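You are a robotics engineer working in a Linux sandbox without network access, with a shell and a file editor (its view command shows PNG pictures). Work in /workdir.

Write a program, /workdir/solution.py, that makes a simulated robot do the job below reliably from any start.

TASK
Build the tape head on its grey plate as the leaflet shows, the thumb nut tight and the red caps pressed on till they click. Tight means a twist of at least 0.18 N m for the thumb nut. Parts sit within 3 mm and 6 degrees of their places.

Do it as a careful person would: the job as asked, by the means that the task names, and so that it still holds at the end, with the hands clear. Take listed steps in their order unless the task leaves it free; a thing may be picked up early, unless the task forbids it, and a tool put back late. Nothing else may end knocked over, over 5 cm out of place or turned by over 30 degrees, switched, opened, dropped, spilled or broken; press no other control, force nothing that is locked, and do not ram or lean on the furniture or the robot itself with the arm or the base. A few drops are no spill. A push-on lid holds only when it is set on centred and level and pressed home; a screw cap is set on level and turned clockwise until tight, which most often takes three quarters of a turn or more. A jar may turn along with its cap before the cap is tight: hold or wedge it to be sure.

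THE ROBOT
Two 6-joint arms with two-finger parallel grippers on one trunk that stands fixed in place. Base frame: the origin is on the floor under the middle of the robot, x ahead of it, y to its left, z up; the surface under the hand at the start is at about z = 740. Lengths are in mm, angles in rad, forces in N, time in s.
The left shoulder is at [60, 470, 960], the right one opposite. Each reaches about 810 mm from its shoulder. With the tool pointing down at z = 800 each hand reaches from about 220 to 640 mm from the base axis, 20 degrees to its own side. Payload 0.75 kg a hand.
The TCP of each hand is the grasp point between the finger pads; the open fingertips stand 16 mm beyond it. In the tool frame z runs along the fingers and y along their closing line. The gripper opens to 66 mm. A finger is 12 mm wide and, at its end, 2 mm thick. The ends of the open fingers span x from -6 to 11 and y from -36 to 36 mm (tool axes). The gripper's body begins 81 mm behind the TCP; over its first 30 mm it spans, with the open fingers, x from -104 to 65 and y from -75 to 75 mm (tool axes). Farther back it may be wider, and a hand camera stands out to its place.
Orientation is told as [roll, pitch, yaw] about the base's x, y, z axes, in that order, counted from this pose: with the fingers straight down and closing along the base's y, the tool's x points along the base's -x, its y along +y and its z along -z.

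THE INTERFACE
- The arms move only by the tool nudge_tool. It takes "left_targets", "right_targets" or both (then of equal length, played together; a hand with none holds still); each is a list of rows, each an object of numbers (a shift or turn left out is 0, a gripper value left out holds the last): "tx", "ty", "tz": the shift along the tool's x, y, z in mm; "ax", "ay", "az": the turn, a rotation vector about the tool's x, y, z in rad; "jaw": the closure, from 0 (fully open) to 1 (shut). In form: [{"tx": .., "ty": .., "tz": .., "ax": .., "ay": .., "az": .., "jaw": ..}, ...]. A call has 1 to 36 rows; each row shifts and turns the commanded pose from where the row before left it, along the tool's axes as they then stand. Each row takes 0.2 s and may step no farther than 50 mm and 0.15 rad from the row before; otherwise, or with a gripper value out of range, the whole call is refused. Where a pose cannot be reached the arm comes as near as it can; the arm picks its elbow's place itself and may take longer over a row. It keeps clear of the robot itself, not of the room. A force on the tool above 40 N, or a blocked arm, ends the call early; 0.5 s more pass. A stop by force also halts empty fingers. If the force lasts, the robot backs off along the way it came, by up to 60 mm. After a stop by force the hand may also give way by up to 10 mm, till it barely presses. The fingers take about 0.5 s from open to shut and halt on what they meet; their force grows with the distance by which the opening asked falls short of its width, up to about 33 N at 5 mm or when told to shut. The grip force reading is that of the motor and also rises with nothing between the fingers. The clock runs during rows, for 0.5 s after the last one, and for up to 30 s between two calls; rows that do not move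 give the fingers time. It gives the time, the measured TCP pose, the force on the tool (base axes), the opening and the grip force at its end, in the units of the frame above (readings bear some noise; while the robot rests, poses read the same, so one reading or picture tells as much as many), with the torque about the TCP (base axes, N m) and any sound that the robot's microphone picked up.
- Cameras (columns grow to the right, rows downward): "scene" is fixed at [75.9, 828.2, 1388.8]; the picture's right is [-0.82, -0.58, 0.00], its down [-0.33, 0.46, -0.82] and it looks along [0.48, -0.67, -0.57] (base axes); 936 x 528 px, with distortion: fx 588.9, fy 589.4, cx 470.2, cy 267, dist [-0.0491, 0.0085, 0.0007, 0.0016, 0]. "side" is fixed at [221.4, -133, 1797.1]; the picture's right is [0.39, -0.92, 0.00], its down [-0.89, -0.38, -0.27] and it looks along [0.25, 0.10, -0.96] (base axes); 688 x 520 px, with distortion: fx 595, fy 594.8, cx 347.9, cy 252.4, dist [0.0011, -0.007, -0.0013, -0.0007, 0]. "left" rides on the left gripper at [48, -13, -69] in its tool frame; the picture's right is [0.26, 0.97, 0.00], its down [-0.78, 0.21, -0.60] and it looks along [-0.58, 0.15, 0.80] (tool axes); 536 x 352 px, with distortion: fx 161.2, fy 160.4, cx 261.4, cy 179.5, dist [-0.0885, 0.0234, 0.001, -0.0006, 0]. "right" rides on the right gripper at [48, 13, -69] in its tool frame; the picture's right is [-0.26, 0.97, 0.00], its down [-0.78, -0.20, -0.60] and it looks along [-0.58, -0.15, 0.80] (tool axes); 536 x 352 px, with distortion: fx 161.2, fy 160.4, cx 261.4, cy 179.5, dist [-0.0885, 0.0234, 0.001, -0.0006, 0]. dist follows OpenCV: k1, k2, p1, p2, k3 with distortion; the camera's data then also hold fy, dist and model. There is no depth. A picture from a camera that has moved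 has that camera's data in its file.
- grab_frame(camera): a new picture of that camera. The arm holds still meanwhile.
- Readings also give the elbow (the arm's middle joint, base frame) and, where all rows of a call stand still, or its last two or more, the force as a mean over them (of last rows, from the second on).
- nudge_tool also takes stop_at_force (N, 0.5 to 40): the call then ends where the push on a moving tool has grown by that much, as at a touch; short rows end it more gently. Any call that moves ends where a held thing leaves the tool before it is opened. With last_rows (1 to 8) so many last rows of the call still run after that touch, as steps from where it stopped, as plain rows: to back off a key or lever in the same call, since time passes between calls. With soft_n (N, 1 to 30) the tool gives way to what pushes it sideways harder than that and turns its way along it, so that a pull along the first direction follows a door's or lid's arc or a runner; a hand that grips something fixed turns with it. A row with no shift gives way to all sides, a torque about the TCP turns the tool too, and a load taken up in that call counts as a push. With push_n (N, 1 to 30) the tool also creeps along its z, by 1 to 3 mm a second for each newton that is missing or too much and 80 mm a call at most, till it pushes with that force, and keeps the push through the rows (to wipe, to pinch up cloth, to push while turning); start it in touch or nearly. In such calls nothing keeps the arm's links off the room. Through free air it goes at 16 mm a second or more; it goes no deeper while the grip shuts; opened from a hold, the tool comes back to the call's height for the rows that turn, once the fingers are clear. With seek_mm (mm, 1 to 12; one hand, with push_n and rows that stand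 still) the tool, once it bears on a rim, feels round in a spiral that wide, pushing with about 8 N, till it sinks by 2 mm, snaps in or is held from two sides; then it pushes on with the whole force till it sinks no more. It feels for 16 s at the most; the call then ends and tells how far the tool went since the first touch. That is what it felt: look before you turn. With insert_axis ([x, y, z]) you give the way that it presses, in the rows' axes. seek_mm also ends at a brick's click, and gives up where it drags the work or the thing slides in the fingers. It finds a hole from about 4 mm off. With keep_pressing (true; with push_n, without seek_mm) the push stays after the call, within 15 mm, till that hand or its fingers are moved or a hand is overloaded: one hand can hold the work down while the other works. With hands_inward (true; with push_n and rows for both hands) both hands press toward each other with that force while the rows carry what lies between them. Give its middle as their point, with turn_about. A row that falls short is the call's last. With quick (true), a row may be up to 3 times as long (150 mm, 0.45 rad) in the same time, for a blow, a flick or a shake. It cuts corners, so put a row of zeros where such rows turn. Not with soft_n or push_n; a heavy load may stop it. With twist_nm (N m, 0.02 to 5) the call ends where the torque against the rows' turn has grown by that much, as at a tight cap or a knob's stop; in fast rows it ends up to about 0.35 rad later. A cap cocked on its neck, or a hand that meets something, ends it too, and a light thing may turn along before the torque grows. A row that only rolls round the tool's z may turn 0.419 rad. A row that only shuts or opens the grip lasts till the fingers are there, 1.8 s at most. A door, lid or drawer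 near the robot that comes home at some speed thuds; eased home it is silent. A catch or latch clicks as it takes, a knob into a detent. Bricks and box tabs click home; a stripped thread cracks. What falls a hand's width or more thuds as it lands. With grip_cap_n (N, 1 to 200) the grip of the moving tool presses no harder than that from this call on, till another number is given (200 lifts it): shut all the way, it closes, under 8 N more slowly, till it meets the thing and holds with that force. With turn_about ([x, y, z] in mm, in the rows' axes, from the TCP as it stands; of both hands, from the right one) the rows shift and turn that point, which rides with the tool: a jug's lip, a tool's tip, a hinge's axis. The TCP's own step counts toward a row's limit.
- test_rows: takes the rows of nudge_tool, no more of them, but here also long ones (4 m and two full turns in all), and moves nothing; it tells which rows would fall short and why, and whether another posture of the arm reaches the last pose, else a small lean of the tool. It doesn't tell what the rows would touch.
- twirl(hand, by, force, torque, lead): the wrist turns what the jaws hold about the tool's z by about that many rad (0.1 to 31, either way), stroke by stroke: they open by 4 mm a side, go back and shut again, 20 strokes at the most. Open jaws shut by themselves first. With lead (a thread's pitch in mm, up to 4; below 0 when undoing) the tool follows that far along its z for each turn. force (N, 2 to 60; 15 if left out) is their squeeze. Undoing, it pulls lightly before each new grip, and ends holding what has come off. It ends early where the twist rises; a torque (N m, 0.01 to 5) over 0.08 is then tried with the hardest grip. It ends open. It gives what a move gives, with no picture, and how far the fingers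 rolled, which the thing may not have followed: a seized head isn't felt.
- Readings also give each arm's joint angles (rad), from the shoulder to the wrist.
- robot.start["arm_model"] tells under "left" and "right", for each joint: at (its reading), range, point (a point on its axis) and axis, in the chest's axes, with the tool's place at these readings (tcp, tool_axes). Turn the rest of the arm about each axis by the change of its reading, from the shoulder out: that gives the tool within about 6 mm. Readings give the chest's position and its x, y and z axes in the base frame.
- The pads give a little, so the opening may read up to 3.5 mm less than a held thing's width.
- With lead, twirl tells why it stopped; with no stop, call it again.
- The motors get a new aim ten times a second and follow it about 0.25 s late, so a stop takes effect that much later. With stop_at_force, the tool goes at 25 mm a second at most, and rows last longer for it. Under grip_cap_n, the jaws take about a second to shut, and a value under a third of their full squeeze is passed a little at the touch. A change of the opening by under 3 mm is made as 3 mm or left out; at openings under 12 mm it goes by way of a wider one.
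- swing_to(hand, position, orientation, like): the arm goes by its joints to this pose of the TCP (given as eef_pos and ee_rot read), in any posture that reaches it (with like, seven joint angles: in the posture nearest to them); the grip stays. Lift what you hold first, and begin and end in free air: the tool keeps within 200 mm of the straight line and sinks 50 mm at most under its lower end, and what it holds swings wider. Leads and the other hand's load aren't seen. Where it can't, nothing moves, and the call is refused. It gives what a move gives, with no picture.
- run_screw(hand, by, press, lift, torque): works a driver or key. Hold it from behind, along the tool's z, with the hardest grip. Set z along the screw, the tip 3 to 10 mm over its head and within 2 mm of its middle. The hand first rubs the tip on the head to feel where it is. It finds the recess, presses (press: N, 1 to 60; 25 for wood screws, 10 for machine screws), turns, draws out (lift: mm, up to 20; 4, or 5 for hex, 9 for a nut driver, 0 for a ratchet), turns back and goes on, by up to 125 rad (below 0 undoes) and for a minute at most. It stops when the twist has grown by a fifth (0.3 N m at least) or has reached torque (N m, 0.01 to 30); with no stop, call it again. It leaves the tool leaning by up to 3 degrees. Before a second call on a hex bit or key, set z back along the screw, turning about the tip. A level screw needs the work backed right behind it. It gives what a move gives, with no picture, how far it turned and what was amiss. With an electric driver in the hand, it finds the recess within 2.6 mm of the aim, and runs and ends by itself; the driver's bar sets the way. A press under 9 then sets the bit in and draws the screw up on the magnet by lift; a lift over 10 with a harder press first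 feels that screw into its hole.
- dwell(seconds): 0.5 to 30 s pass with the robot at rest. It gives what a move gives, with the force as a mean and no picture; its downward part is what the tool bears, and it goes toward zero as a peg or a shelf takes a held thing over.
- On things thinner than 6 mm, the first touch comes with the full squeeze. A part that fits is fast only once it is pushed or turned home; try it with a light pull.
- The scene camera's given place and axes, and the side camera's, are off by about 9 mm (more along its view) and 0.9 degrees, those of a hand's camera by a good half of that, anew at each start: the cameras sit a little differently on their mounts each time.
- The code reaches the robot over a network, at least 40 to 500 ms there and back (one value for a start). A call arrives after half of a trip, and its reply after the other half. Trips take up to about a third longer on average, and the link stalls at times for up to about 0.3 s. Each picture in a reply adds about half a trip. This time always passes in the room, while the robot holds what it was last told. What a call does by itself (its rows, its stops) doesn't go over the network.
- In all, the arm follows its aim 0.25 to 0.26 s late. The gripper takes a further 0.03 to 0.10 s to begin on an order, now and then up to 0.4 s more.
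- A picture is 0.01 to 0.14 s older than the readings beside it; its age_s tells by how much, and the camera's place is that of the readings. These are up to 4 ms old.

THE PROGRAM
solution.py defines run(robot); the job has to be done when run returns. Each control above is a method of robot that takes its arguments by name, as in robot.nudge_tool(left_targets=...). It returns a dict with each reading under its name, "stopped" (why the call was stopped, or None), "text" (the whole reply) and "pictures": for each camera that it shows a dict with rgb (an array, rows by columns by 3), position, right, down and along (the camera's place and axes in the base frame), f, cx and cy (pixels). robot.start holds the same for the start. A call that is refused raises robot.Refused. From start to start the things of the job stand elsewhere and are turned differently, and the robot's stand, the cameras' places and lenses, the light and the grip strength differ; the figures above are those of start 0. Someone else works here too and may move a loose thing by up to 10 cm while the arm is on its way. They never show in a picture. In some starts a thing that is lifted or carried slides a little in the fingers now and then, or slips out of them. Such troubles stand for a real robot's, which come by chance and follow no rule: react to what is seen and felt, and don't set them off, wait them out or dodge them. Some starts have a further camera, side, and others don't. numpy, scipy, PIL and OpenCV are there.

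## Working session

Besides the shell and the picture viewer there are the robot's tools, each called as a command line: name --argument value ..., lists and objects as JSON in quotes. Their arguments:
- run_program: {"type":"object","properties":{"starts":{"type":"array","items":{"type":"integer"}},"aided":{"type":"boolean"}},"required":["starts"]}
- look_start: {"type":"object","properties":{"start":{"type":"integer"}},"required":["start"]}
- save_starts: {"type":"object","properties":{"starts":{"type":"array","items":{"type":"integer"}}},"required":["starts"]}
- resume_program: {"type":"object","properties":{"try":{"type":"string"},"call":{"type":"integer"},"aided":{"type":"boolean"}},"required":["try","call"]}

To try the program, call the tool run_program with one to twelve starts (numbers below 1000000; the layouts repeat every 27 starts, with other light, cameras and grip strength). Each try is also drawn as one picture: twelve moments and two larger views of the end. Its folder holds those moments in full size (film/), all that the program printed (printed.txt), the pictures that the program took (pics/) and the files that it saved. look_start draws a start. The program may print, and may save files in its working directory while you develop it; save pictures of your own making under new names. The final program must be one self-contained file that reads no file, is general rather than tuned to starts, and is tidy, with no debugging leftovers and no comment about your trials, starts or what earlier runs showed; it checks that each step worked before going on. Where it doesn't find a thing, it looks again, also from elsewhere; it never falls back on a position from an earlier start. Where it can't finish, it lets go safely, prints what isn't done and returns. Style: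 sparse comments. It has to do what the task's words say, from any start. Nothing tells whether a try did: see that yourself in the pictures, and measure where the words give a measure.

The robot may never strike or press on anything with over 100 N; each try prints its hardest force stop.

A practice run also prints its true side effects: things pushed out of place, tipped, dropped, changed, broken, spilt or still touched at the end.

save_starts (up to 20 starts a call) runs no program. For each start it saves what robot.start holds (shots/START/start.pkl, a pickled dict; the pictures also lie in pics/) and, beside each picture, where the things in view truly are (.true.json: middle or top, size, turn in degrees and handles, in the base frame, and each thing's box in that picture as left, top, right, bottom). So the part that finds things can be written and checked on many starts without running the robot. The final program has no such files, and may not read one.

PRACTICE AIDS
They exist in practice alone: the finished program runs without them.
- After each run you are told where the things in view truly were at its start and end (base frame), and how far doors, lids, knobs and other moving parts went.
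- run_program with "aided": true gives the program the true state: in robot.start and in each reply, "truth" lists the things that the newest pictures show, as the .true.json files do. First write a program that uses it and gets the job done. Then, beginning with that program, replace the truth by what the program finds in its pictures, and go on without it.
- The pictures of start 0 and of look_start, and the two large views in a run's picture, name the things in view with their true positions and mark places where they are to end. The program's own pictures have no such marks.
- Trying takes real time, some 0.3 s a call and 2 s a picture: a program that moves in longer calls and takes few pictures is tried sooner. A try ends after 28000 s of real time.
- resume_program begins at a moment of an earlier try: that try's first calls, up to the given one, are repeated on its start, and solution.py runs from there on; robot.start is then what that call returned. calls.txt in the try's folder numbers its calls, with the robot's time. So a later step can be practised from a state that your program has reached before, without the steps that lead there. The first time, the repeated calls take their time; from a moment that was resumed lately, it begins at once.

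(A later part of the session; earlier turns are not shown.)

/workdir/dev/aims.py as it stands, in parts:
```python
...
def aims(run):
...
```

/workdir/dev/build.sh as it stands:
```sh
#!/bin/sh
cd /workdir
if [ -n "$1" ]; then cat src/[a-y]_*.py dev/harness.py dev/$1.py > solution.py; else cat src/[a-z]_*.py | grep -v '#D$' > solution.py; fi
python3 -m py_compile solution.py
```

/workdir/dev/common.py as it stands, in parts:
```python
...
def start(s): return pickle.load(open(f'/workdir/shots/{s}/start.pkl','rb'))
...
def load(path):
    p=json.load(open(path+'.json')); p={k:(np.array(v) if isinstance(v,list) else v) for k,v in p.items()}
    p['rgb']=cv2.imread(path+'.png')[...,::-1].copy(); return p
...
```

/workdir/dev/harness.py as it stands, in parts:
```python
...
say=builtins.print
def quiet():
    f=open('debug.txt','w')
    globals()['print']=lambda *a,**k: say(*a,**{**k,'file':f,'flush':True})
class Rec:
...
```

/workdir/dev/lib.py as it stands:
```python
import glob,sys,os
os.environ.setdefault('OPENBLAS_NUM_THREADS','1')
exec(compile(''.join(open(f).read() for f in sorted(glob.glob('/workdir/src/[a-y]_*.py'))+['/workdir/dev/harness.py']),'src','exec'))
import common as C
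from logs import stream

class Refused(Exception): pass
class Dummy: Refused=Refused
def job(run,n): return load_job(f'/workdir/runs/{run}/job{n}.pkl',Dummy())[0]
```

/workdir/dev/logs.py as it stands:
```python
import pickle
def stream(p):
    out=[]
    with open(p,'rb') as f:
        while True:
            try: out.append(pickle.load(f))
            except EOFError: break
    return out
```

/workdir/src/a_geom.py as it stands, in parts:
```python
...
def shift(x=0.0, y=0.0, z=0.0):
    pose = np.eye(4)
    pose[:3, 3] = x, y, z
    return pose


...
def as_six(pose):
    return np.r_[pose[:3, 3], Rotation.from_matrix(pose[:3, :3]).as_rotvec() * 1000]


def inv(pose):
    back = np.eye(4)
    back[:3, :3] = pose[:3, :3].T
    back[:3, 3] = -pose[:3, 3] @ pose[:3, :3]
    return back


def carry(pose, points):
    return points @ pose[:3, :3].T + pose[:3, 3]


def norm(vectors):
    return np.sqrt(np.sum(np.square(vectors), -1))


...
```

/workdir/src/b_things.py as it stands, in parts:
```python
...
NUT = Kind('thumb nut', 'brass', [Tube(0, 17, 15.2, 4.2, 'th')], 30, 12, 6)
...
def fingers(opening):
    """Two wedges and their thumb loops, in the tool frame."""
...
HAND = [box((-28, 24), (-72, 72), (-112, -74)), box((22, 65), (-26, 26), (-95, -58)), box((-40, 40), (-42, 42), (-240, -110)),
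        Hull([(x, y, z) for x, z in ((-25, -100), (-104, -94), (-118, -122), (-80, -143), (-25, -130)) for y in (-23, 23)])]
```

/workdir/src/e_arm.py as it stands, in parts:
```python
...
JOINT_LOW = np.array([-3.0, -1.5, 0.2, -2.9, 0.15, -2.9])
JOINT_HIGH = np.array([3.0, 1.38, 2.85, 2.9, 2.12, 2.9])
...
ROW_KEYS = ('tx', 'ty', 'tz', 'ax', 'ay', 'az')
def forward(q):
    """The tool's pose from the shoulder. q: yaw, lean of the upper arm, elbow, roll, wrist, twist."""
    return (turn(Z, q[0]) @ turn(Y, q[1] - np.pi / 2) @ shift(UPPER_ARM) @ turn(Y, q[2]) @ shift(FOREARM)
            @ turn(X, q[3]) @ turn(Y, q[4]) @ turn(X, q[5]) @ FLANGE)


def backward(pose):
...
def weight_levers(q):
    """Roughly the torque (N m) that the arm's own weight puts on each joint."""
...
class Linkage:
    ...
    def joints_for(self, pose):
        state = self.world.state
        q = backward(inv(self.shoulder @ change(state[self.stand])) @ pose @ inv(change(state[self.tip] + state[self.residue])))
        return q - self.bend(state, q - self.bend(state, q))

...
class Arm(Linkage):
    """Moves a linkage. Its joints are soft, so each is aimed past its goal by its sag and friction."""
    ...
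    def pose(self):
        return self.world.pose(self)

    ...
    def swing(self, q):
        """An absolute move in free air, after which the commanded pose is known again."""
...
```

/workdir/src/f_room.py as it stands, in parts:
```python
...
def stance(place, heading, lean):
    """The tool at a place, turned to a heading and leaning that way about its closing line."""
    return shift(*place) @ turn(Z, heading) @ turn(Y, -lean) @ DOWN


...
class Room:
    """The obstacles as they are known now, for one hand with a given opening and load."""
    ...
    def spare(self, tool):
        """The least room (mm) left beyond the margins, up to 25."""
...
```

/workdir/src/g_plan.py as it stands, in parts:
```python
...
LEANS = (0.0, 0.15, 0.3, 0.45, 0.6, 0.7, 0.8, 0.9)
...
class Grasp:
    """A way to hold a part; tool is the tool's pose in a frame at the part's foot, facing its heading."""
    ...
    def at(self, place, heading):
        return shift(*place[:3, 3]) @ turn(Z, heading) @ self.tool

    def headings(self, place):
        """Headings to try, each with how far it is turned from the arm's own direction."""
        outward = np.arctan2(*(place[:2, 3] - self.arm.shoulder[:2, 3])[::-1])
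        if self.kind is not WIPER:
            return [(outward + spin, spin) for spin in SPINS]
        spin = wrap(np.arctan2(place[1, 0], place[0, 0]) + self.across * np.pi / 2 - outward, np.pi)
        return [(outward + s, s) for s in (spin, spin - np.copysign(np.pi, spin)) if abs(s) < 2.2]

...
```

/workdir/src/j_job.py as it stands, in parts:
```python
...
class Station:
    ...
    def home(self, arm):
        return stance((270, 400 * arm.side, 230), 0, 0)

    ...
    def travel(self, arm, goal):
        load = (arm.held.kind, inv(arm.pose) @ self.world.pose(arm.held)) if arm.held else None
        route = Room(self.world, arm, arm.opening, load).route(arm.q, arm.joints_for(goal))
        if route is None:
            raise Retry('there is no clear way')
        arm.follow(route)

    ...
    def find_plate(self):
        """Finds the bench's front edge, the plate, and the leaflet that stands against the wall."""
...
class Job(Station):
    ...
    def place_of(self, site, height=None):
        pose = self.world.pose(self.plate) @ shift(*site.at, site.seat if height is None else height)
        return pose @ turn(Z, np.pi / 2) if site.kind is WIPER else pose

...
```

View /workdir/start0/pics/000_scene.png

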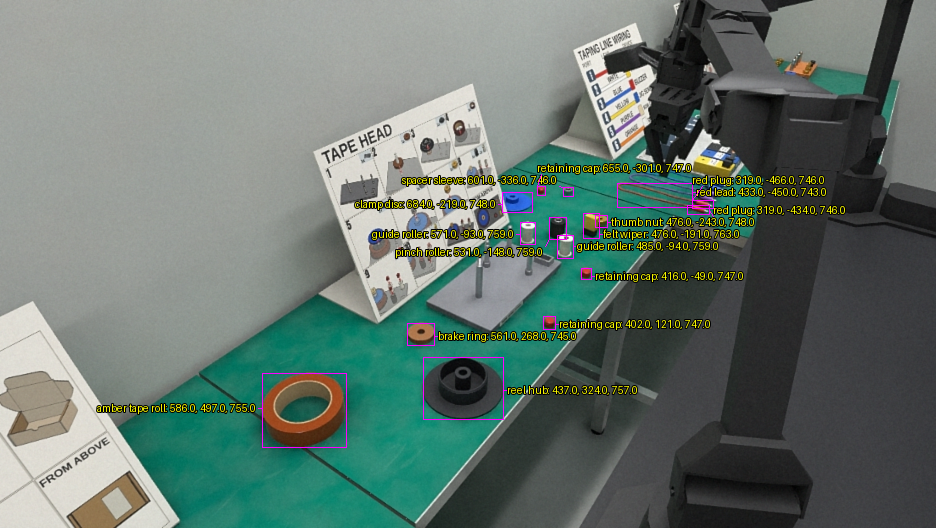

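```bash
cd /workdir/dev && ls ../runs/017_start29/*.pkl ../runs/017_start38/*.pkl | tr '\n' ' '; cat > t40.py <<'E'
from lib import *
import glob,re
for run in ('017_start0','017_start29','017_start38'):
    ns=sorted(int(re.findall(r'job(\d+)',f)[0]) for f in glob.glob(f'/workdir/runs/{run}/job*.pkl'))
    J=job(run,ns[5]); W=J.world; site=J.sites[5]; a=J.arms[0]
    place=J.place_of(site); print(run,place[:3,3],'L',(inv(W.pose(J.plate))@W.pose(J.leaflet))[:3,3], W.pose(J.plate)[:3,3])
    room=Room(W,a,50,ignore=[])
    for lean in (0,0.1,0.15):
      g=Grasp(a,NUT,lean,1)
      for rise in (0,11,20,32,45):
        out=[]
        for h,spin in g.headings(place):
            if abs(spin)>1.3 or spin in(0.15,-0.15,.45,-.45,.8,-.8): continue
            t=shift(z=rise)@g.at(place,h); q=a.joints_for(t)
            out.append('%.1f:%.0f'%(spin,room.spare(t)))
            if spin==0: q0=q
        print(lean,rise,q0,' '.join(out))
E
python3 t40.py; grep -n "PLAN thumb\|TROUBLE" ../runs/017_start29/debug.txt | head -5
```

```text
../runs/017_start29/job132.pkl ../runs/017_start29/job162.pkl ../runs/017_start29/job222.pkl ../runs/017_start29/job276.pkl ../runs/017_start29/job41.pkl ../runs/017_start29/job80.pkl ../runs/017_start29/log.pkl ../runs/017_start29/poses.pkl ../runs/017_start38/job133.pkl ../runs/017_start38/job19.pkl ../runs/017_start38/job211.pkl ../runs/017_start38/job245.pkl ../runs/017_start38/job334.pkl ../runs/017_start38/job392.pkl ../runs/017_start38/log.pkl ../runs/017_start38/poses.pkl 017_start0 [539.48 136.63  86.  ] L [103.78   1.47  -0.16] [539.06  76.63  -0.  ]
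0 0 [-0.6   1.24  0.37  0.    1.58 -0.03] 0.0:11 0.3:11 -0.3:11 0.6:11 -0.6:11 1.0:11 -1.0:11 1.2:11 -1.2:11
0 11 [-0.6   1.24  0.33  0.    1.62 -0.03] 0.0:16 0.3:16 -0.3:16 0.6:16 -0.6:16 1.0:16 -1.0:16 1.2:16 -1.2:16
0 20 [-0.6   1.24  0.3   0.    1.65 -0.03] 0.0:18 0.3:18 -0.3:18 0.6:18 -0.6:18 1.0:18 -1.0:18 1.2:18 -1.2:18
0 32 [-0.6   1.25  0.24  0.    1.7  -0.03] 0.0:23 0.3:23 -0.3:23 0.6:23 -0.6:23 1.0:23 -1.0:23 1.2:23 -1.2:23
0 45 [-0.6   1.28  0.15  0.    1.77 -0.03] 0.0:25 0.3:25 -0.3:25 0.6:25 -0.6:25 1.0:25 -1.0:25 1.2:25 -1.2:25
0.1 0 [-0.6   1.1   0.64  0.    1.35 -0.03] 0.0:11 0.3:11 -0.3:11 0.6:11 -0.6:11 1.0:11 -1.0:11 1.2:11 -1.2:11
0.1 11 [-0.6   1.09  0.63  0.    1.37 -0.03] 0.0:15 0.3:15 -0.3:15 0.6:15 -0.6:15 1.0:15 -1.0:15 1.2:15 -1.2:15
0.1 20 [-0.6   1.09  0.61  0.    1.4  -0.03] 0.0:18 0.3:18 -0.3:18 0.6:18 -0.6:18 1.0:18 -1.0:18 1.2:18 -1.2:18
0.1 32 [-0.6   1.08  0.58  0.    1.43 -0.03] 0.0:23 0.3:23 -0.3:23 0.6:23 -0.6:23 1.0:23 -1.0:23 1.2:23 -1.2:23
0.1 45 [-0.6   1.07  0.55  0.    1.47 -0.03] 0.0:25 0.3:25 -0.3:25 0.6:25 -0.6:25 1.0:25 -1.0:25 1.2:25 -1.2:25
0.15 0 [-0.6   1.05  0.75  0.    1.24 -0.03] 0.0:11 0.3:11 -0.3:11 0.6:11 -0.6:11 1.0:11 -1.0:11 1.2:11 -1.2:11
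0.15 11 [-0.6   1.04  0.73  0.    1.27 -0.03] 0.0:14 0.3:14 -0.3:14 0.6:15 -0.6:14 1.0:15 -1.0:14 1.2:14 -1.2:14
0.15 20 [-0.6   1.03  0.72  0.    1.3  -0.03] 0.0:18 0.3:18 -0.3:18 0.6:18 -0.6:18 1.0:18 -1.0:18 1.2:18 -1.2:18
0.15 32 [-0.6   1.02  0.69  0.    1.33 -0.03] 0.0:23 0.3:23 -0.3:23 0.6:23 -0.6:23 1.0:23 -1.0:23 1.2:23 -1.2:23
0.15 45 [-0.6   1.01  0.66  0.    1.36 -0.03] 0.0:25 0.3:25 -0.3:25 0.6:25 -0.6:25 1.0:25 -1.0:25 1.2:25 -1.2:25
017_start29 [533.54 137.41  85.98] L [103.76   1.42  -0.38] [534.04  77.41  -0.02]
0 0 [-0.66  1.18  0.5   0.12  1.45 -0.01] 0.0:11 0.3:11 -0.3:11 0.6:11 -0.6:11 1.0:11 -1.0:11 1.2:11 -1.2:11
0 11 [-0.66  1.17  0.48  0.12  1.48 -0.  ] 0.0:15 0.3:15 -0.3:15 0.6:15 -0.6:15 1.0:15 -1.0:15 1.2:15 -1.2:15
0 20 [-0.66  1.17  0.45  0.12  1.51 -0.  ] 0.0:18 0.3:18 -0.3:18 0.6:18 -0.6:18 1.0:18 -1.0:18 1.2:18 -1.2:18
0 32 [-0.66  1.16  0.42  0.12  1.55 -0.  ] 0.0:23 0.3:23 -0.3:23 0.6:23 -0.6:23 1.0:23 -1.0:23 1.2:23 -1.2:23
0 45 [-0.66  1.17  0.37  0.12  1.59 -0.  ] 0.0:25 0.3:25 -0.3:25 0.6:25 -0.6:25 1.0:25 -1.0:25 1.2:25 -1.2:25
0.1 0 [-0.66  1.06  0.73  0.12  1.24 -0.01] 0.0:11 0.3:11 -0.3:11 0.6:11 -0.6:11 1.0:11 -1.0:11 1.2:11 -1.2:11
0.1 11 [-0.66  1.05  0.71  0.12  1.27 -0.01] 0.0:14 0.3:14 -0.3:14 0.6:14 -0.6:14 1.0:14 -1.0:14 1.2:14 -1.2:14
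0.1 20 [-0.66  1.04  0.7   0.12  1.29 -0.01] 0.0:18 0.3:18 -0.3:18 0.6:18 -0.6:18 1.0:18 -1.0:18 1.2:18 -1.2:18
0.1 32 [-0.66  1.03  0.67  0.12  1.32 -0.01] 0.0:23 0.3:23 -0.3:23 0.6:23 -0.6:23 1.0:23 -1.0:23 1.2:23 -1.2:23
0.1 45 [-0.66  1.02  0.65  0.12  1.36 -0.01] 0.0:25 0.3:25 -0.3:25 0.6:25 -0.6:25 1.0:25 -1.0:25 1.2:25 -1.2:25
0.15 0 [-0.66  1.01  0.82  0.12  1.14 -0.01] 0.0:11 0.3:11 -0.3:11 0.6:11 -0.6:11 1.0:11 -1.0:11 1.2:11 -1.2:11
0.15 11 [-0.66  1.    0.81  0.12  1.17 -0.01] 0.0:14 0.3:14 -0.3:14 0.6:14 -0.6:14 1.0:14 -1.0:14 1.2:14 -1.2:14
0.15 20 [-0.66  0.99  0.79  0.12  1.19 -0.01] 0.0:18 0.3:18 -0.3:18 0.6:18 -0.6:18 1.0:18 -1.0:18 1.2:18 -1.2:18
0.15 32 [-0.66  0.98  0.77  0.12  1.22 -0.01] 0.0:23 0.3:23 -0.3:23 0.6:23 -0.6:23 1.0:23 -1.0:23 1.2:23 -1.2:23
0.15 45 [-0.66  0.97  0.75  0.12  1.26 -0.01] 0.0:25 0.3:25 -0.3:25 0.6:25 -0.6:25 1.0:25 -1.0:25 1.2:25 -1.2:25
017_start38 [539.53 140.06  86.  ] L [102.96   1.66   0.73] [540.01  80.06  -0.  ]
0 0 [-0.64  1.2   0.45  0.08  1.52 -0.03] 0.0:11 0.3:11 -0.3:11 0.6:11 -0.6:11 1.0:11 -1.0:11 1.2:11 -1.2:11
0 11 [-0.64  1.19  0.43  0.08  1.55 -0.03] 0.0:17 0.3:17 -0.3:17 0.6:17 -0.6:17 1.0:17 -1.0:17 1.2:17 -1.2:17
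0 20 [-0.64  1.19  0.4   0.08  1.58 -0.03] 0.0:18 0.3:18 -0.3:18 0.6:18 -0.6:18 1.0:18 -1.0:18 1.2:18 -1.2:18
0 32 [-0.64  1.19  0.36  0.08  1.62 -0.03] 0.0:23 0.3:23 -0.3:23 0.6:23 -0.6:23 1.0:23 -1.0:23 1.2:23 -1.2:23
0 45 [-0.64  1.19  0.31  0.08  1.66 -0.03] 0.0:25 0.3:25 -0.3:25 0.6:25 -0.6:25 1.0:25 -1.0:25 1.2:25 -1.2:25
0.1 0 [-0.64  1.07  0.7   0.08  1.3  -0.03] 0.0:11 0.3:11 -0.3:11 0.6:11 -0.6:11 1.0:11 -1.0:11 1.2:11 -1.2:11
0.1 11 [-0.64  1.06  0.68  0.08  1.33 -0.03] 0.0:16 0.3:16 -0.3:16 0.6:16 -0.6:16 1.0:16 -1.0:16 1.2:16 -1.2:16
0.1 20 [-0.64  1.05  0.66  0.08  1.35 -0.03] 0.0:18 0.3:18 -0.3:18 0.6:18 -0.6:18 1.0:18 -1.0:18 1.2:18 -1.2:18
0.1 32 [-0.64  1.05  0.64  0.08  1.38 -0.03] 0.0:23 0.3:23 -0.3:23 0.6:23 -0.6:23 1.0:23 -1.0:23 1.2:23 -1.2:23
0.1 45 [-0.64  1.04  0.61  0.08  1.42 -0.03] 0.0:25 0.3:25 -0.3:25 0.6:25 -0.6:25 1.0:25 -1.0:25 1.2:25 -1.2:25
0.15 0 [-0.64  1.02  0.79  0.08  1.2  -0.03] 0.0:11 0.3:11 -0.3:11 0.6:11 -0.6:11 1.0:11 -1.0:11 1.2:11 -1.2:11
0.15 11 [-0.64  1.01  0.77  0.08  1.23 -0.03] 0.0:16 0.3:16 -0.3:16 0.6:16 -0.6:16 1.0:16 -1.0:16 1.2:16 -1.2:16
0.15 20 [-0.64  1.    0.76  0.08  1.25 -0.03] 0.0:18 0.3:18 -0.3:18 0.6:18 -0.6:18 1.0:18 -1.0:18 1.2:18 -1.2:18
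0.15 32 [-0.64  0.99  0.74  0.08  1.28 -0.03] 0.0:23 0.3:23 -0.3:23 0.6:23 -0.6:23 1.0:23 -1.0:23 1.2:23 -1.2:23
0.15 45 [-0.64  0.98  0.71  0.08  1.32 -0.03] 0.0:25 0.3:25 -0.3:25 0.6:25 -0.6:25 1.0:25 -1.0:25 1.2:25 -1.2:25
210:PLAN thumb nut 3.4 right 0.45 False -0.04016073131309045 [419.2  50. ] 0.9662924121536856
220:PLAN thumb nut 1.6 left 0.0 False -0.8631343146080318 None -0.9119472653812299
239:TROUBLE Retry('it is out of reach')
241:TROUBLE Retry('it is out of reach')
243:TROUBLE Retry('it is out of reach')
```

```bash
cd /workdir/dev && cat > t41.py <<'E'
from aims import *
import glob,re
for d in sorted(glob.glob('/workdir/runs/01[5-7]_*')):
    run=d.split('/')[-1]; c=0
    for i,h,k,r,qa,qm,A,T in aims(run):
        if 'out of reach' in r['text']:
            c+=1
            if c<=3:
                l=[x for x in r['text'].split('\n') if 'out of reach' in x][0]
                print(run,i,h,len(k.get(h+'_targets',[])),'aim',A[:3,3].round(),'qa',qa.round(2),'qm',qm.round(2),'|',l[:230])
    if c: print(run,'count',c)
E
python3 t41.py | cut -c1-420; python3 -c "
import common as C
s=C.start(0); m=s['arm_model']['left']
print({k:(v if k!='joints' else '') for k,v in m.items()} if isinstance(m,dict) else m)
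for j in m['joints']: print(j)
" | cut -c1-300
```

```text
017_start60 503 right 27 aim [ 268. -236.   64.] qa [ 1.13  0.37  2.36 -1.56  0.45  2.37] qm [ 1.14  0.35  2.38 -1.54  0.45  2.36] | right hand out of reach, approached as far as the arm can: row 25 (row 25: the arm would meet the robot's body; short by 6.0 mm and 0.017 rad)
017_start60 506 right 8 aim [ 273. -236.   39.] qa [ 1.12  0.49  2.35 -1.8   0.48  2.63] qm [ 1.14  0.35  2.38 -1.54  0.45  2.36] | right hand out of reach, approached as far as the arm can: row 1 (row 1: the arm would meet the robot's body; short by 3.0 mm and 0.0 rad)
017_start60 507 right 11 aim [ 277. -235.   26.] qa [ 1.11  0.56  2.34 -1.9   0.5   2.75] qm [ 1.15  0.35  2.37 -1.54  0.46  2.37] | right hand out of reach, approached as far as the arm can: row 8 (row 8: the arm would meet the robot's body; short by 4.0 mm and 0.0 rad)
017_start60 count 14
017_start67 379 left 1 aim [482. 138.  94.] qa [-0.67  0.97  0.93  0.    1.23  1.19] qm [-0.67  0.96  0.93  0.    1.23  1.12] | left hand out of reach, approached as far as the arm can: row 1 (row 1: the arm can't take that pose from this posture; short by 0.0 mm and 0.052 rad)
017_start67 count 1
{'at': [1.06849, 0.36704, 0.0, 1.06989, -0.00052, 1.72072, 1.06413], 'range': [[-3.05433, 3.05433], [-1.81514, 1.22173], [0.0, 0.0], [0.03491, 3.10669], [-3.05433, 3.05433], [-1.8326, 2.19911], [-3.05433, 3.05433]], 'point': [[60.0, 470.0, -48.1], [60.0, 470.0, 0.0], [60.0, 470.0, 0.0], [138.6, 326.Traceback (most recent call last):
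  File "<string>", line 5, in <module>
    for j in m['joints']: print(j)
             ~^^^^^^^^^^
KeyError: 'joints'
```

```bash
cd /workdir && cat > dev/expB.py <<'E'
def run(robot):
    quiet(); r=Rec(robot); J=Job(r); W=J.world; L,R=J.arms
    R.swing(R.joints_for(J.home(R))); L.swing(L.joints_for(J.home(L)))
    rng=np.random.default_rng(0); out=[]
    for i in range(500):
        a=(L,R)[i%2]
        p=np.array([rng.uniform(230,340),rng.uniform(-330,330),rng.uniform(10,260) if rng.random()<.3 else rng.uniform(10,90)])
        outw=np.arctan2(*(p[:2]-a.shoulder[:2,3])[::-1]); lean=rng.choice(LEANS); spin=rng.uniform(-1.8,1.8)
        goal=inv(a.shoulder)@stance(p,outw+spin,lean); q=backward(goal)
        if np.any(q<JOINT_LOW) or np.any(q>JOINT_HIGH): continue
        q0=backward(a.aim); rows=[]; last=a.aim
        for k in range(1,9):
            nxt=forward(q0+(q-q0)*k/8); rows.append(dict(zip(ROW_KEYS,(as_six(inv(last)@nxt)/(1,1,1,1e3,1e3,1e3)).tolist()))); last=nxt
        try: t=robot.test_rows(**{a.name+'_targets':rows})['text']
        except robot.Refused as e: t='REFUSED '+str(e)
        out.append((a.name,q0,q,t))
    pickle.dump(out,open('probe.pkl','wb')); say(len(out),out[0][3][:300])
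    J.find_plate(); c=W.pose(J.plate)[:3,3]
    for goal in (stance(c+(0,60,130),-0.6,0),stance(c+(-90,0,45),-0.6,0.3),stance(c+(-90,0,20),-0.6,0.3)):
        try: J.travel(L,goal)
        except Retry as e: say(e); continue
        t0=L.reply['time_s']; q=L.q.copy()
        try: L.swing(L.joints_for(goal)); say('swing',L.reply['time_s']-t0,(L.q-q)*1000,L.pose[:3,3]-goal[:3,3],L.reply['text'][-200:])
        except robot.Refused as e: say('refused',e)
    J.travel(L,J.home(L))
E
sh dev/build.sh expB
```

```text
(no output)
```

run_program --starts '[6]'

```text
start 6: the program ran to its end; ended at 72 s after 342 calls; force stops 0; side effects: none; picture: runs/018_start6/film.png
truly, at the start (base frame, mm): brake ring middle [312.0, 493.0, 745.0], turned -168.0 degrees; reel hub middle [366.0, 359.0, 757.0], turned -80.0 degrees; amber tape roll middle [533.0, 391.0, 755.0], turned 81.0 degrees; clamp disc middle [595.0, -224.0, 748.0], turned -175.0 degrees; spacer sleeve middle [326.0, -262.0, 746.0], turned 158.0 degrees; guide roller middle [313.0, 181.0, 759.0], turned 135.0 degrees; pinch roller middle [395.0, -283.0, 759.0], turned -81.0 degrees; guide roller middle [490.0, -234.0, 759.0], turned 119.0 degrees; felt wiper middle [283.0, -14.0, 763.0], turned -179.0 degrees; thumb nut middle [409.0, -123.0, 748.0], turned 106.0 degrees; retaining cap middle [392.0, -231.0, 747.0], turned 12.0 degrees; retaining cap middle [339.0, -62.0, 747.0], turned -121.0 degrees; retaining cap middle [268.0, -235.0, 747.0], turned -44.0 degrees; tape head plate middle [435.0, 78.0, 789.0], turned -90.0 degrees; leaflet middle [594.0, 80.0, 883.0], turned -90.0 degrees; red lead middle [333.0, -450.0, 743.0]
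truly, at the end (base frame, mm): brake ring middle [312.0, 493.0, 745.0], turned -168.0 degrees; reel hub middle [366.0, 359.0, 757.0], turned -80.0 degrees; amber tape roll middle [533.0, 391.0, 755.0], turned 81.0 degrees; clamp disc middle [595.0, -224.0, 748.0], turned -175.0 degrees; spacer sleeve middle [326.0, -262.0, 746.0], turned 158.0 degrees; guide roller middle [313.0, 181.0, 759.0], turned 135.0 degrees; pinch roller middle [395.0, -283.0, 759.0], turned -81.0 degrees; guide roller middle [490.0, -234.0, 759.0], turned 119.0 degrees; felt wiper middle [283.0, -14.0, 763.0], turned -179.0 degrees; thumb nut middle [409.0, -123.0, 748.0], turned 106.0 degrees; retaining cap middle [392.0, -231.0, 747.0], turned 12.0 degrees; retaining cap middle [339.0, -62.0, 747.0], turned -121.0 degrees; retaining cap middle [268.0, -235.0, 747.0], turned -44.0 degrees; red plug middle [219.0, -434.0, 746.0], turned -90.0 degrees; red plug middle [219.0, -466.0, 746.0], turned -90.0 degrees; red lead middle [333.0, -450.0, 743.0]
328 every row is in reach
swing 0.8999999999999986 [-0.03 -0.04  1.9  -0.07 -0.04  0.  ] [ 0.92 -0.13 -0.17] _joint angles: [0.325, -0.405, 0.0, 2.281, -0.002, 1.271, 0.323]
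right_elbow: [-0.1, -490.1, 1258.9]
chest position: [-0.1, -0.0, 959.7]
chest axes: [[1.0, 0.0, 0.0], [0.0, 1.0, 0.0], [0.0, 0.0, 1.0]]
swing 0.7999999999999972 [ 1.45  0.22 -0.73 -2.11  0.04  6.02] [-1.16 -0.2  -1.14] _joint angles: [0.325, -0.405, 0.0, 2.281, -0.002, 1.271, 0.323]
right_elbow: [-0.1, -490.1, 1258.9]
chest position: [-0.1, -0.0, 959.7]
chest axes: [[1.0, 0.0, 0.0], [0.0, 1.0, 0.0], [0.0, 0.0, 1.0]]
swing 0.7999999999999972 [ 0.11  0.29 -0.78 -0.16  1.27 -2.12] [-0.03 -0.07 10.84] : [0.325, -0.405, 0.0, 2.281, -0.002, 1.271, 0.323]
right_elbow: [-0.1, -490.1, 1258.9]
chest position: [-0.5, 0.2, 959.7]
chest axes: [[1.0, 0.0, 0.0005], [0.0, 1.0, -0.0002], [-0.0005, 0.0002, 1.0]]
```

```bash
cd /workdir/dev && cat > t42.py <<'E'
from lib import *
import re
P=pickle.load(open('/workdir/runs/018_start6/probe.pkl','rb'))
bad=[p for p in P if p[3]!='every row is in reach']
print(len(bad))
for h,q0,q,t in bad[:60]:
    sh=shift(60,470*(1 if h=='left' else -1),220); T=sh@forward(q)
    hand=np.vstack([carry(T,s.skin) for s in HAND]); k=np.argmin(norm(hand[:,:2])); k2=np.argmin(norm(hand[:,:2]-sh[:2,3]))
    print(h[0],q.round(2),T[:3,3].round(),'wr',carry(T,np.array([0,0,-200.])).round(),'minx %.0f'%hand[:,0].min(),hand[k].round(),'dsh %.0f'%norm(hand[k2,:2]-sh[:2,3]),re.sub(r'\s+',' ',t)[:130])
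E
python3 t42.py | cut -c1-270
```

```text
33
r [ 1.39  0.9   1.53 -1.6   0.59  2.16] [269.  47.  58.] wr [140. -42. 182.] minx 70 [ 70. -39. 175.] dsh 367 right hand would fall short: row 8 (row 8: the arm would meet the robot's body; short by 15.0 mm and 0.035 rad; no clear posture r
l [-1.1   0.88  1.67 -1.98  0.36  2.34] [247. -33.  28.] wr [245. 111. 168.] minx 173 [174.  -0. 100.] dsh 335 left hand would fall short: row 8 (row 8: the arm would meet the robot's body; short by 22.0 mm and 0.052 rad; no clear posture re
l [-1.16  0.64  2.17  0.84  0.78 -2.69] [252. 292.  18.] wr [172. 212. 184.] minx 103 [163. 143. 194.] dsh 190 left hand would fall short: row 8 (row 8: the arm would meet the robot's body; short by 25.0 mm and 0.07 rad; no clear posture rea
l [-1.16  0.96  1.42 -0.84  0.28  1.13] [246. -62.  13.] wr [242.  51. 179.] minx 171 [172.  -2.  61.] dsh 390 left hand would fall short: row 8 (row 8: the arm would meet the robot's body; short by 19.0 mm and 0.035 rad; no clear posture re
r [ 1.37  1.05  1.29 -1.4   0.35  1.74] [246. 112.  23.] wr [155.   1. 163.] minx 87 [ 87. -16. 162.] dsh 411 right hand would fall short: row 8 (row 8: the arm would meet the robot's body; short by 53.0 mm and 0.105 rad; no clear posture r
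r [ 1.37  0.67  1.81 -1.11  0.48  1.78] [232. -44.  59.] wr [ 136. -103.  224.] minx 66 [ 66. -97. 235.] dsh 306 right hand would fall short: row 8 (row 8: the arm would meet the robot's body; short by 27.0 mm and 0.052 rad; no clear posture r
r [ 1.42  0.63  2.12 -1.23  0.86  2.62] [ 247. -198.   51.] wr [ 105. -180.  190.] minx 43 [  54. -131.  189.] dsh 228 right hand would fall short: row 8 (row 8: the arm would meet the robot's body; short by 53.0 mm and 0.14 rad; no clear posture re
l [-1.33  1.35  0.63  0.68  0.5  -0.93] [ 285. -199.   26.] wr [195. -87. 165.] minx 127 [127. -69. 164.] dsh 504 left hand would fall short: row 8 (row 8: the arm would meet the robot's body; short by 5.0 mm and 0.0 rad; no clear posture reach
l [-1.38  0.6   2.11  0.8   1.18 -2.74] [231. 284.  78.] wr [118. 176. 202.] minx 48 [106. 107. 196.] dsh 186 left hand would fall short: row 8 (row 8: the arm would meet the robot's body; short by 20.0 mm and 0.14 rad; no clear posture rea
l [-1.    0.59  2.09 -1.94  0.26  2.33] [239. 104.  40.] wr [225. 216. 205.] minx 157 [165. 114. 117.] dsh 235 left hand would fall short: row 8 (row 8: the arm would meet the robot's body; short by 20.0 mm and 0.087 rad; no clear posture re
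r [ 1.19  0.74  2.05 -0.79  1.02  2.79] [ 259. -297.   27.] wr [ 174. -182.  166.] minx 107 [ 107. -161.  165.] dsh 199 right hand would fall short: row 8 (row 8: the arm would meet the robot's body; short by 23.0 mm and 0.122 rad; no clear posture r
l [-1.3   0.97  1.22  0.33  0.27 -0.42] [ 244. -127.   66.] wr [194.  -9. 219.] minx 133 [133.  26. 223.] dsh 437 left hand would fall short: row 8 (row 8: the arm would meet the robot's body; short by 16.0 mm and 0.035 rad; no clear posture re
l [-1.46  0.76  1.9   1.64  0.76 -2.51] [242.  61.  53.] wr [ 97. 122. 177.] minx 29 [ 29. 105. 171.] dsh 287 left hand would fall short: row 8 (row 8: the arm would meet the robot's body; short by 63.0 mm and 0.157 rad; no clear posture re
r [ 1.17  0.62  2.06 -0.63  0.93  2.65] [ 245. -276.   35.] wr [ 182. -183.  200.] minx 116 [ 116. -160.  210.] dsh 205 right hand would fall short: row 8 (row 8: the arm would meet the robot's body; short by 21.0 mm and 0.087 rad; no clear posture r
r [ 1.41  1.05  1.2  -0.76  1.16  2.16] [263. -21.  29.] wr [141.  21. 182.] minx 74 [ 74.   0. 187.] dsh 419 right hand would fall short: row 8 (row 8: the arm would meet the robot's body; short by 14.0 mm and 0.035 rad; no clear posture r
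l [-1.19  1.21  0.85 -0.86  0.54  1.21] [ 236. -183.   48.] wr [263. -42. 187.] minx 172 [184. -74. 108.] dsh 481 left hand would fall short: row 8 (row 8: the arm would meet the robot's body; short by 5.0 mm and 0.017 rad; no clear posture rea
l [-1.47  0.93  1.47  0.81  1.2  -2.39] [234.  83.  41.] wr [104.  24. 180.] minx 35 [ 35.  39. 180.] dsh 354 left hand would fall short: row 8 (row 8: the arm would meet the robot's body; short by 55.0 mm and 0.14 rad; no clear posture rea
r [ 1.36  0.85  1.65 -1.01  0.86  2.23] [274. -82.  29.] wr [145. -69. 182.] minx 85 [ 94. -21. 187.] dsh 346 right hand would fall short: row 8 (row 8: the arm would meet the robot's body; short by 10.0 mm and 0.017 rad; no clear posture r
r [ 1.43  1.07  1.22 -0.94  1.1   2.14] [271.  -3.  31.] wr [129.  19. 170.] minx 67 [ 67. -15. 170.] dsh 423 right hand would fall short: row 8 (row 8: the arm would meet the robot's body; short by 15.0 mm and 0.035 rad; no clear posture r
r [ 1.35  1.    1.46 -1.44  0.57  2.08] [282.  35.  14.] wr [157. -35. 154.] minx 87 [ 87. -26. 153.] dsh 377 right hand would fall short: row 8 (row 8: the arm would meet the robot's body; short by 20.0 mm and 0.035 rad; no clear posture r
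r [ 1.11  0.65  1.77  0.    0.72 -0.09] [ 231. -126.   39.] wr [ 231. -126.  239.] minx 155 [174. -74. 151.] dsh 318 right hand would fall short: row 8 (row 8: the arm would meet the robot's body; short by 20.0 mm and 0.052 rad; no clear posture r
r [ 1.43  0.98  1.51 -1.52  0.71  2.25] [261.  31.  30.] wr [120. -37. 154.] minx 51 [ 51. -24. 148.] dsh 371 right hand would fall short: row 8 (row 8: the arm would meet the robot's body; short by 39.0 mm and 0.087 rad; no clear posture r
l [-1.33  0.97  1.38  0.7   0.28 -0.95] [232. -78.  16.] wr [172.  18. 181.] minx 107 [107.  42. 192.] dsh 401 left hand would fall short: row 8 (row 8: the arm would meet the robot's body; short by 56.0 mm and 0.105 rad; no clear posture re
l [-1.45  1.18  0.86  0.74  1.26 -1.93] [252. -54.  50.] wr [125. -77. 203.] minx 62 [ 62. -46. 208.] dsh 478 left hand would fall short: row 8 (row 8: the arm would meet the robot's body; short by 39.0 mm and 0.07 rad; no clear posture rea
l [-1.23  0.77  1.73  1.85  0.16 -2.04] [262.  -8.  45.] wr [191.  99. 198.] minx 125 [152.  28. 116.] dsh 330 left hand would fall short: row 8 (row 8: the arm would meet the robot's body; short by 13.0 mm and 0.035 rad; no clear posture re
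l [-1.42  0.83  1.68  1.48  0.6  -2.18] [244.   0.  45.] wr [119.  72. 185.] minx 49 [ 49.  64. 184.] dsh 334 left hand would fall short: row 8 (row 8: the arm would meet the robot's body; short by 55.0 mm and 0.105 rad; no clear posture re
r [ 0.9   0.38  2.46 -1.27  0.19  1.89] [ 243. -297.   26.] wr [ 186. -312.  217.] minx 127 [ 171. -241.  126.] dsh 137 right hand would fall short: row 8 (row 8: the arm would meet the robot's body; short by 29.0 mm and 0.087 rad; no clear posture r
r [ 1.44  1.2   0.87 -0.63  1.23  1.98] [239.  43.  19.] wr [130.  73. 185.] minx 65 [ 65.  48. 195.] dsh 470 right hand would fall short: row 8 (row 8: the arm would meet the robot's body; short by 49.0 mm and 0.07 rad; no clear posture re
l [-1.32  0.71  1.84  1.05  0.67 -2.13] [265. 109.  37.] wr [152. 116. 202.] minx 94 [ 94.  78. 212.] dsh 311 left hand would fall short: row 8 (row 8: the arm would meet the robot's body; short by 25.0 mm and 0.035 rad; no clear posture re
r [ 1.3   0.49  2.4  -1.43  0.7   2.75] [ 246. -274.   47.] wr [ 118. -260.  200.] minx 57 [  66. -212.  204.] dsh 160 right hand would fall short: row 7, 8 (row 7: the arm would meet the robot's body; short by 4.0 mm and 0.017 rad; no clear posture
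r [ 1.38  0.64  1.89 -1.46  0.44  2.04] [231. -42.  68.] wr [ 129. -121.  221.] minx 59 [115. -41. 138.] dsh 286 right hand would fall short: row 8 (row 8: the arm would meet the robot's body; short by 28.0 mm and 0.07 rad; no clear posture re
l [-1.36  0.6   1.99  1.82  0.48 -2.36] [238.  55.  77.] wr [128. 147. 217.] minx 57 [117.  62. 138.] dsh 259 left hand would fall short: row 8 (row 8: the arm would meet the robot's body; short by 25.0 mm and 0.07 rad; no clear posture rea
r [ 1.31  0.51  2.18 -1.42  0.49  2.28] [ 238. -162.   52.] wr [ 131. -200.  217.] minx 65 [ 135. -122.  131.] dsh 215 right hand would fall short: row 8 (row 8: the arm would meet the robot's body; short by 39.0 mm and 0.087 rad; no clear posture r
```

```bash
cd /workdir/dev && cat > t43.py <<'E'
from lib import *
from scipy.optimize import differential_evolution
P=pickle.load(open('/workdir/runs/018_start6/probe.pkl','rb'))
P.append(('right',0,np.array([1.13,0.37,2.36,-1.56,0.45,2.37]),'bad'))
y=np.array([p[3]!='every row is in reach' for p in P])
T=np.array([shift(60,470*(1 if h=='left' else -1),220)@forward(q) for h,_,q,_ in P])
pts=np.vstack([s.skin for s in HAND]+[s.skin for s in fingers(66)[1]]+[s.skin for s in fingers(66)[0]])
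H=np.array([carry(t,pts) for t in T])
def feat(p):
    X0,Y0,Z0=p
    d=np.stack([H[...,0]-X0,np.abs(H[...,1])-Y0,H[...,2]-Z0],-1)
    return (norm(np.maximum(d,0))+np.minimum(d.max(-1),0)).min(1)
def loss(p):
    g=feat(p[:3]); m=p[3]
    return np.sum(np.maximum(0,g[y]-m+3))*3+np.sum(np.maximum(0,m-g[~y]+3))
r=differential_evolution(loss,[(0,260),(0,450),(0,400),(0,150)],seed=0,maxiter=60); print(r.x,r.fun)
g=feat(r.x[:3])-r.x[3]; print(np.sort(g[y]).round()); print(np.sort(g[~y])[:30].round())
# axis points only
for zs in ([0,-50,-100,-150,-200],[-100],[-80,-120]):
    H=np.array([carry(t,np.outer(zs,(0,0,1))) for t in T])
    r=differential_evolution(loss,[(0,260),(0,450),(0,400),(0,200)],seed=0,maxiter=60); print(zs,r.x,r.fun)
    g=feat(r.x[:3])-r.x[3]; print(np.sort(g[y]).round()); print(np.sort(g[~y])[:30].round())
E
python3 t43.py
```

```text
[159.36 292.05  58.87  21.39] 82.98063455367755
[-36. -35. -32. -32. -28. -27. -26. -25. -24. -23. -20. -20. -20. -19. -19. -19. -18. -17. -17. -15. -15. -12. -11. -10. -10.  -9.  -9.  -7.  -6.  -4.  -3.  -1.   4.   4.]
[-10.  -1.  -1.   0.   0.   1.   1.   2.   2.   2.   2.   3.   4.   5.   5.   7.   8.   9.   9.   9.   9.  10.  10.  10.  11.  11.  13.  13.  14.  14.]
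[0, -50, -100, -150, -200] [236.11 300.47 105.02   3.22] 209.1015603343859
[-32. -28. -27. -24. -23. -22. -22. -20. -19. -16. -16. -15. -12. -10.  -8.  -8.  -8.  -8.  -8.  -7.  -7.  -4.  -4.  -4.  -3.  -3.  -3.  -2.  -2.   1.   1.   5.   5.   6.]
[-9. -7. -6. -6. -5. -5. -4. -3. -3. -2. -2. -1. -1. -0.  1.  1.  1.  1.  2.  2.  3.  3.  3.  3.  5.  6.  6.  6.  7.  7.]
[-100] [186.04 261.29  96.03  61.16] 193.59201322843526
[-57. -55. -47. -47. -46. -45. -42. -42. -42. -37. -36. -35. -34. -31. -31. -30. -29. -28. -26. -23. -17. -16. -13. -13. -10.  -8.  -7.  -5.  -3.  -3.  -3.  -1.   1.   6.]
[-24. -19. -17. -15. -14. -13.  -2.  -2.  -2.  -0.  -0.  -0.   0.   1.   3.   4.   5.   5.   6.   6.   7.   7.   8.   8.   8.   8.   9.   9.   9.  10.]
[-80, -120] [185.85 260.85  77.7   63.36] 161.13661545532278
[-51. -45. -44. -41. -40. -39. -38. -34. -34. -34. -32. -31. -28. -27. -25. -24. -22. -22. -21. -20. -15. -14. -12.  -8.  -8.  -8.  -7.  -5.  -4.  -3.  -2.  -1.   2.   3.]
[-20. -18. -16. -13.  -6.  -5.  -5.  -3.  -1.  -1.   2.   2.   2.   4.   5.   5.   5.   6.   6.   7.   7.   8.   8.   8.   8.   9.  10.  10.  10.  11.]
```

```bash
cd /workdir/dev && tail -3 ../runs/017_start78/calls.txt | cut -c1-200; python3 aims.py 017_start78 0 9999 | tail -5 | cut -c1-220; cat > t44.py <<'E'
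from aims import *
import glob
for d in sorted(glob.glob('/workdir/runs/017_*')):
    run=d.split('/')[-1]; big=[]
    for i,h,k,r,qa,qm,A,T in aims(run):
        rows=k.get(h+'_targets',[])
        dq=(qa-qm+Arm.SAG*weight_levers(qm))*1000
        if len(rows)>12 and 'tx' in rows[0] and np.abs(dq/(10,25,20,10,12,10)).max()>1 and not r['stopped']: big.append('%d:%d%s'%(i,len(rows),dq.round()))
    print(run,len(big),' '.join(big[:4]))
E
python3 t44.py | cut -c1-260
```

```text
660 1046.2 s nudge_tool
661 1046.4 s grab_frame
662 1052.7 s nudge_tool
657 l 3 at [442.2  73.5  63.6] aim-at [-5.  3. -5.] dq [ -2.   8.  41.  -5. -16.  27.] F [-4.9, 6.4, 3.1] q  
658 l 3 at [443.1  72.8  62.2] aim-at [-3.  1. -1.] dq [ -1.   6.  33.  -6. -17.  28.] F [-9.0, 9.3, 3.2] q  
659 l 1 at [443.2  72.6  62.1] aim-at [-3.  1. -1.] dq [ -1.   6.  32.  -7. -15.  30.] F [2.8, -4.0, 0.2] q  
660 l 5 at [442.3  73.1  90.1] aim-at [-0. -2. 18.] dq [  0. -30.  34. -10. -15.  29.] F [0.1, 0.1, -7.2] q  
662 l 27 at [255.6 389.4 226.5] aim-at [ 4.  9. -1.] dq [44. 14.  0.  0.  7. 67.] F [6.5, -2.8, 3.6] q  
017_start0 9 33:16[  1.  10. -17.   0.  12.  -3.] 76:24[  0.  15. -21.  -1.   4.  -4.] 136:24[ -4.  -6.   1.  -2.  11. -12.] 150:32[  2.  16. -17. -12.   4.   6.]
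017_start28 14 17:18[-11.  -2.   8.   6.  -3.  -9.] 38:19[  9. -10.   2.  -2.  11.  13.] 45:20[-12.  -4.   0.   3.  10.  -8.] 82:15[  1. -12. -23.   2.  13.  -2.]
017_start29 6 39:36[ -0.  51. -87.  -1.  44.   5.] 131:13[ -1. -23. -16.  -1.  15.  -3.] 187:27[-15.  -4.   1.   2.   2. -16.] 200:18[  2.   8. -14.  -3.  12.   0.]
017_start30 33 73:19[ -0.  16. -21.  -4.   5.   1.] 109:36[  0.  11. -24.   0.   5. -17.] 130:27[  0.  20. -22.   3.   3.  -5.] 143:29[ -2.   9.  -5.   7.  -5. -11.]
017_start31 14 144:31[ -1.  17. -21.  -2.   8.   2.] 189:26[-16. -11.  11.   3.   2. -14.] 222:20[15. -3.  1.  0.  5. 11.] 248:25[-13.  -9.  10.   4.  -4. -12.]
017_start38 17 67:17[-1. 25. -9.  9. 14. -3.] 90:15[  4.  36. -25.  -4.  21.   8.] 132:15[  2.   0. -16.  -5.  17.   7.] 134:17[ -1.  26. -13.   7.  12.   4.]
017_start60 27 182:36[  0.   4.   3.  -1. -13.  -1.] 260:27[-14.  -6.   4.  -0.  -2.  -7.] 275:16[  8.  19. -22.  -1.  14.   4.] 366:31[ 33.  35. -17.   7.   6.  60.]
017_start61 8 71:23[  2.  14. -21.   0.   9.   3.] 197:18[15. -9.  2. -1.  8. 15.] 339:31[23. 19. -4.  7.  7. 39.] 386:24[ -1.  19. -27.   1.  10.   2.]
017_start64 18 10:17[-10.  -6.   6.   1.   4. -11.] 75:20[ -2.  14. -22.   0.  11.  -3.] 98:13[ -1.  -9. -26.  -1.  16.   2.] 111:35[  3.  13. -21.  -3.   5.   1.]
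017_start67 190 70:24[  2.  15. -22.  -2.   9.   4.] 381:17[  6.  -3.  48. -58.  -7. 120.] 395:14[  2.  10.  24. -32.   9.  87.] 418:23[105.  72. -59.  10.  37. 166.]
017_start73 11 264:24[  1.   7.  -8.  -0.   3. -11.] 344:18[ 13.  13.  12. -20.  -3.  60.] 358:21[  2.  19.   9. -10.   1.  38.] 385:14[  3.  10.  23. -15. -12.  46.]
017_start78 19 11:36[  2.   7. -40.  -1.  16.  -0.] 117:24[  0.  18. -21.   1.   5.  -6.] 369:20[ -4.  -1.  48. -17. -29.  18.] 383:16[ -3. -17.  32.  -7. -16.  17.]
```

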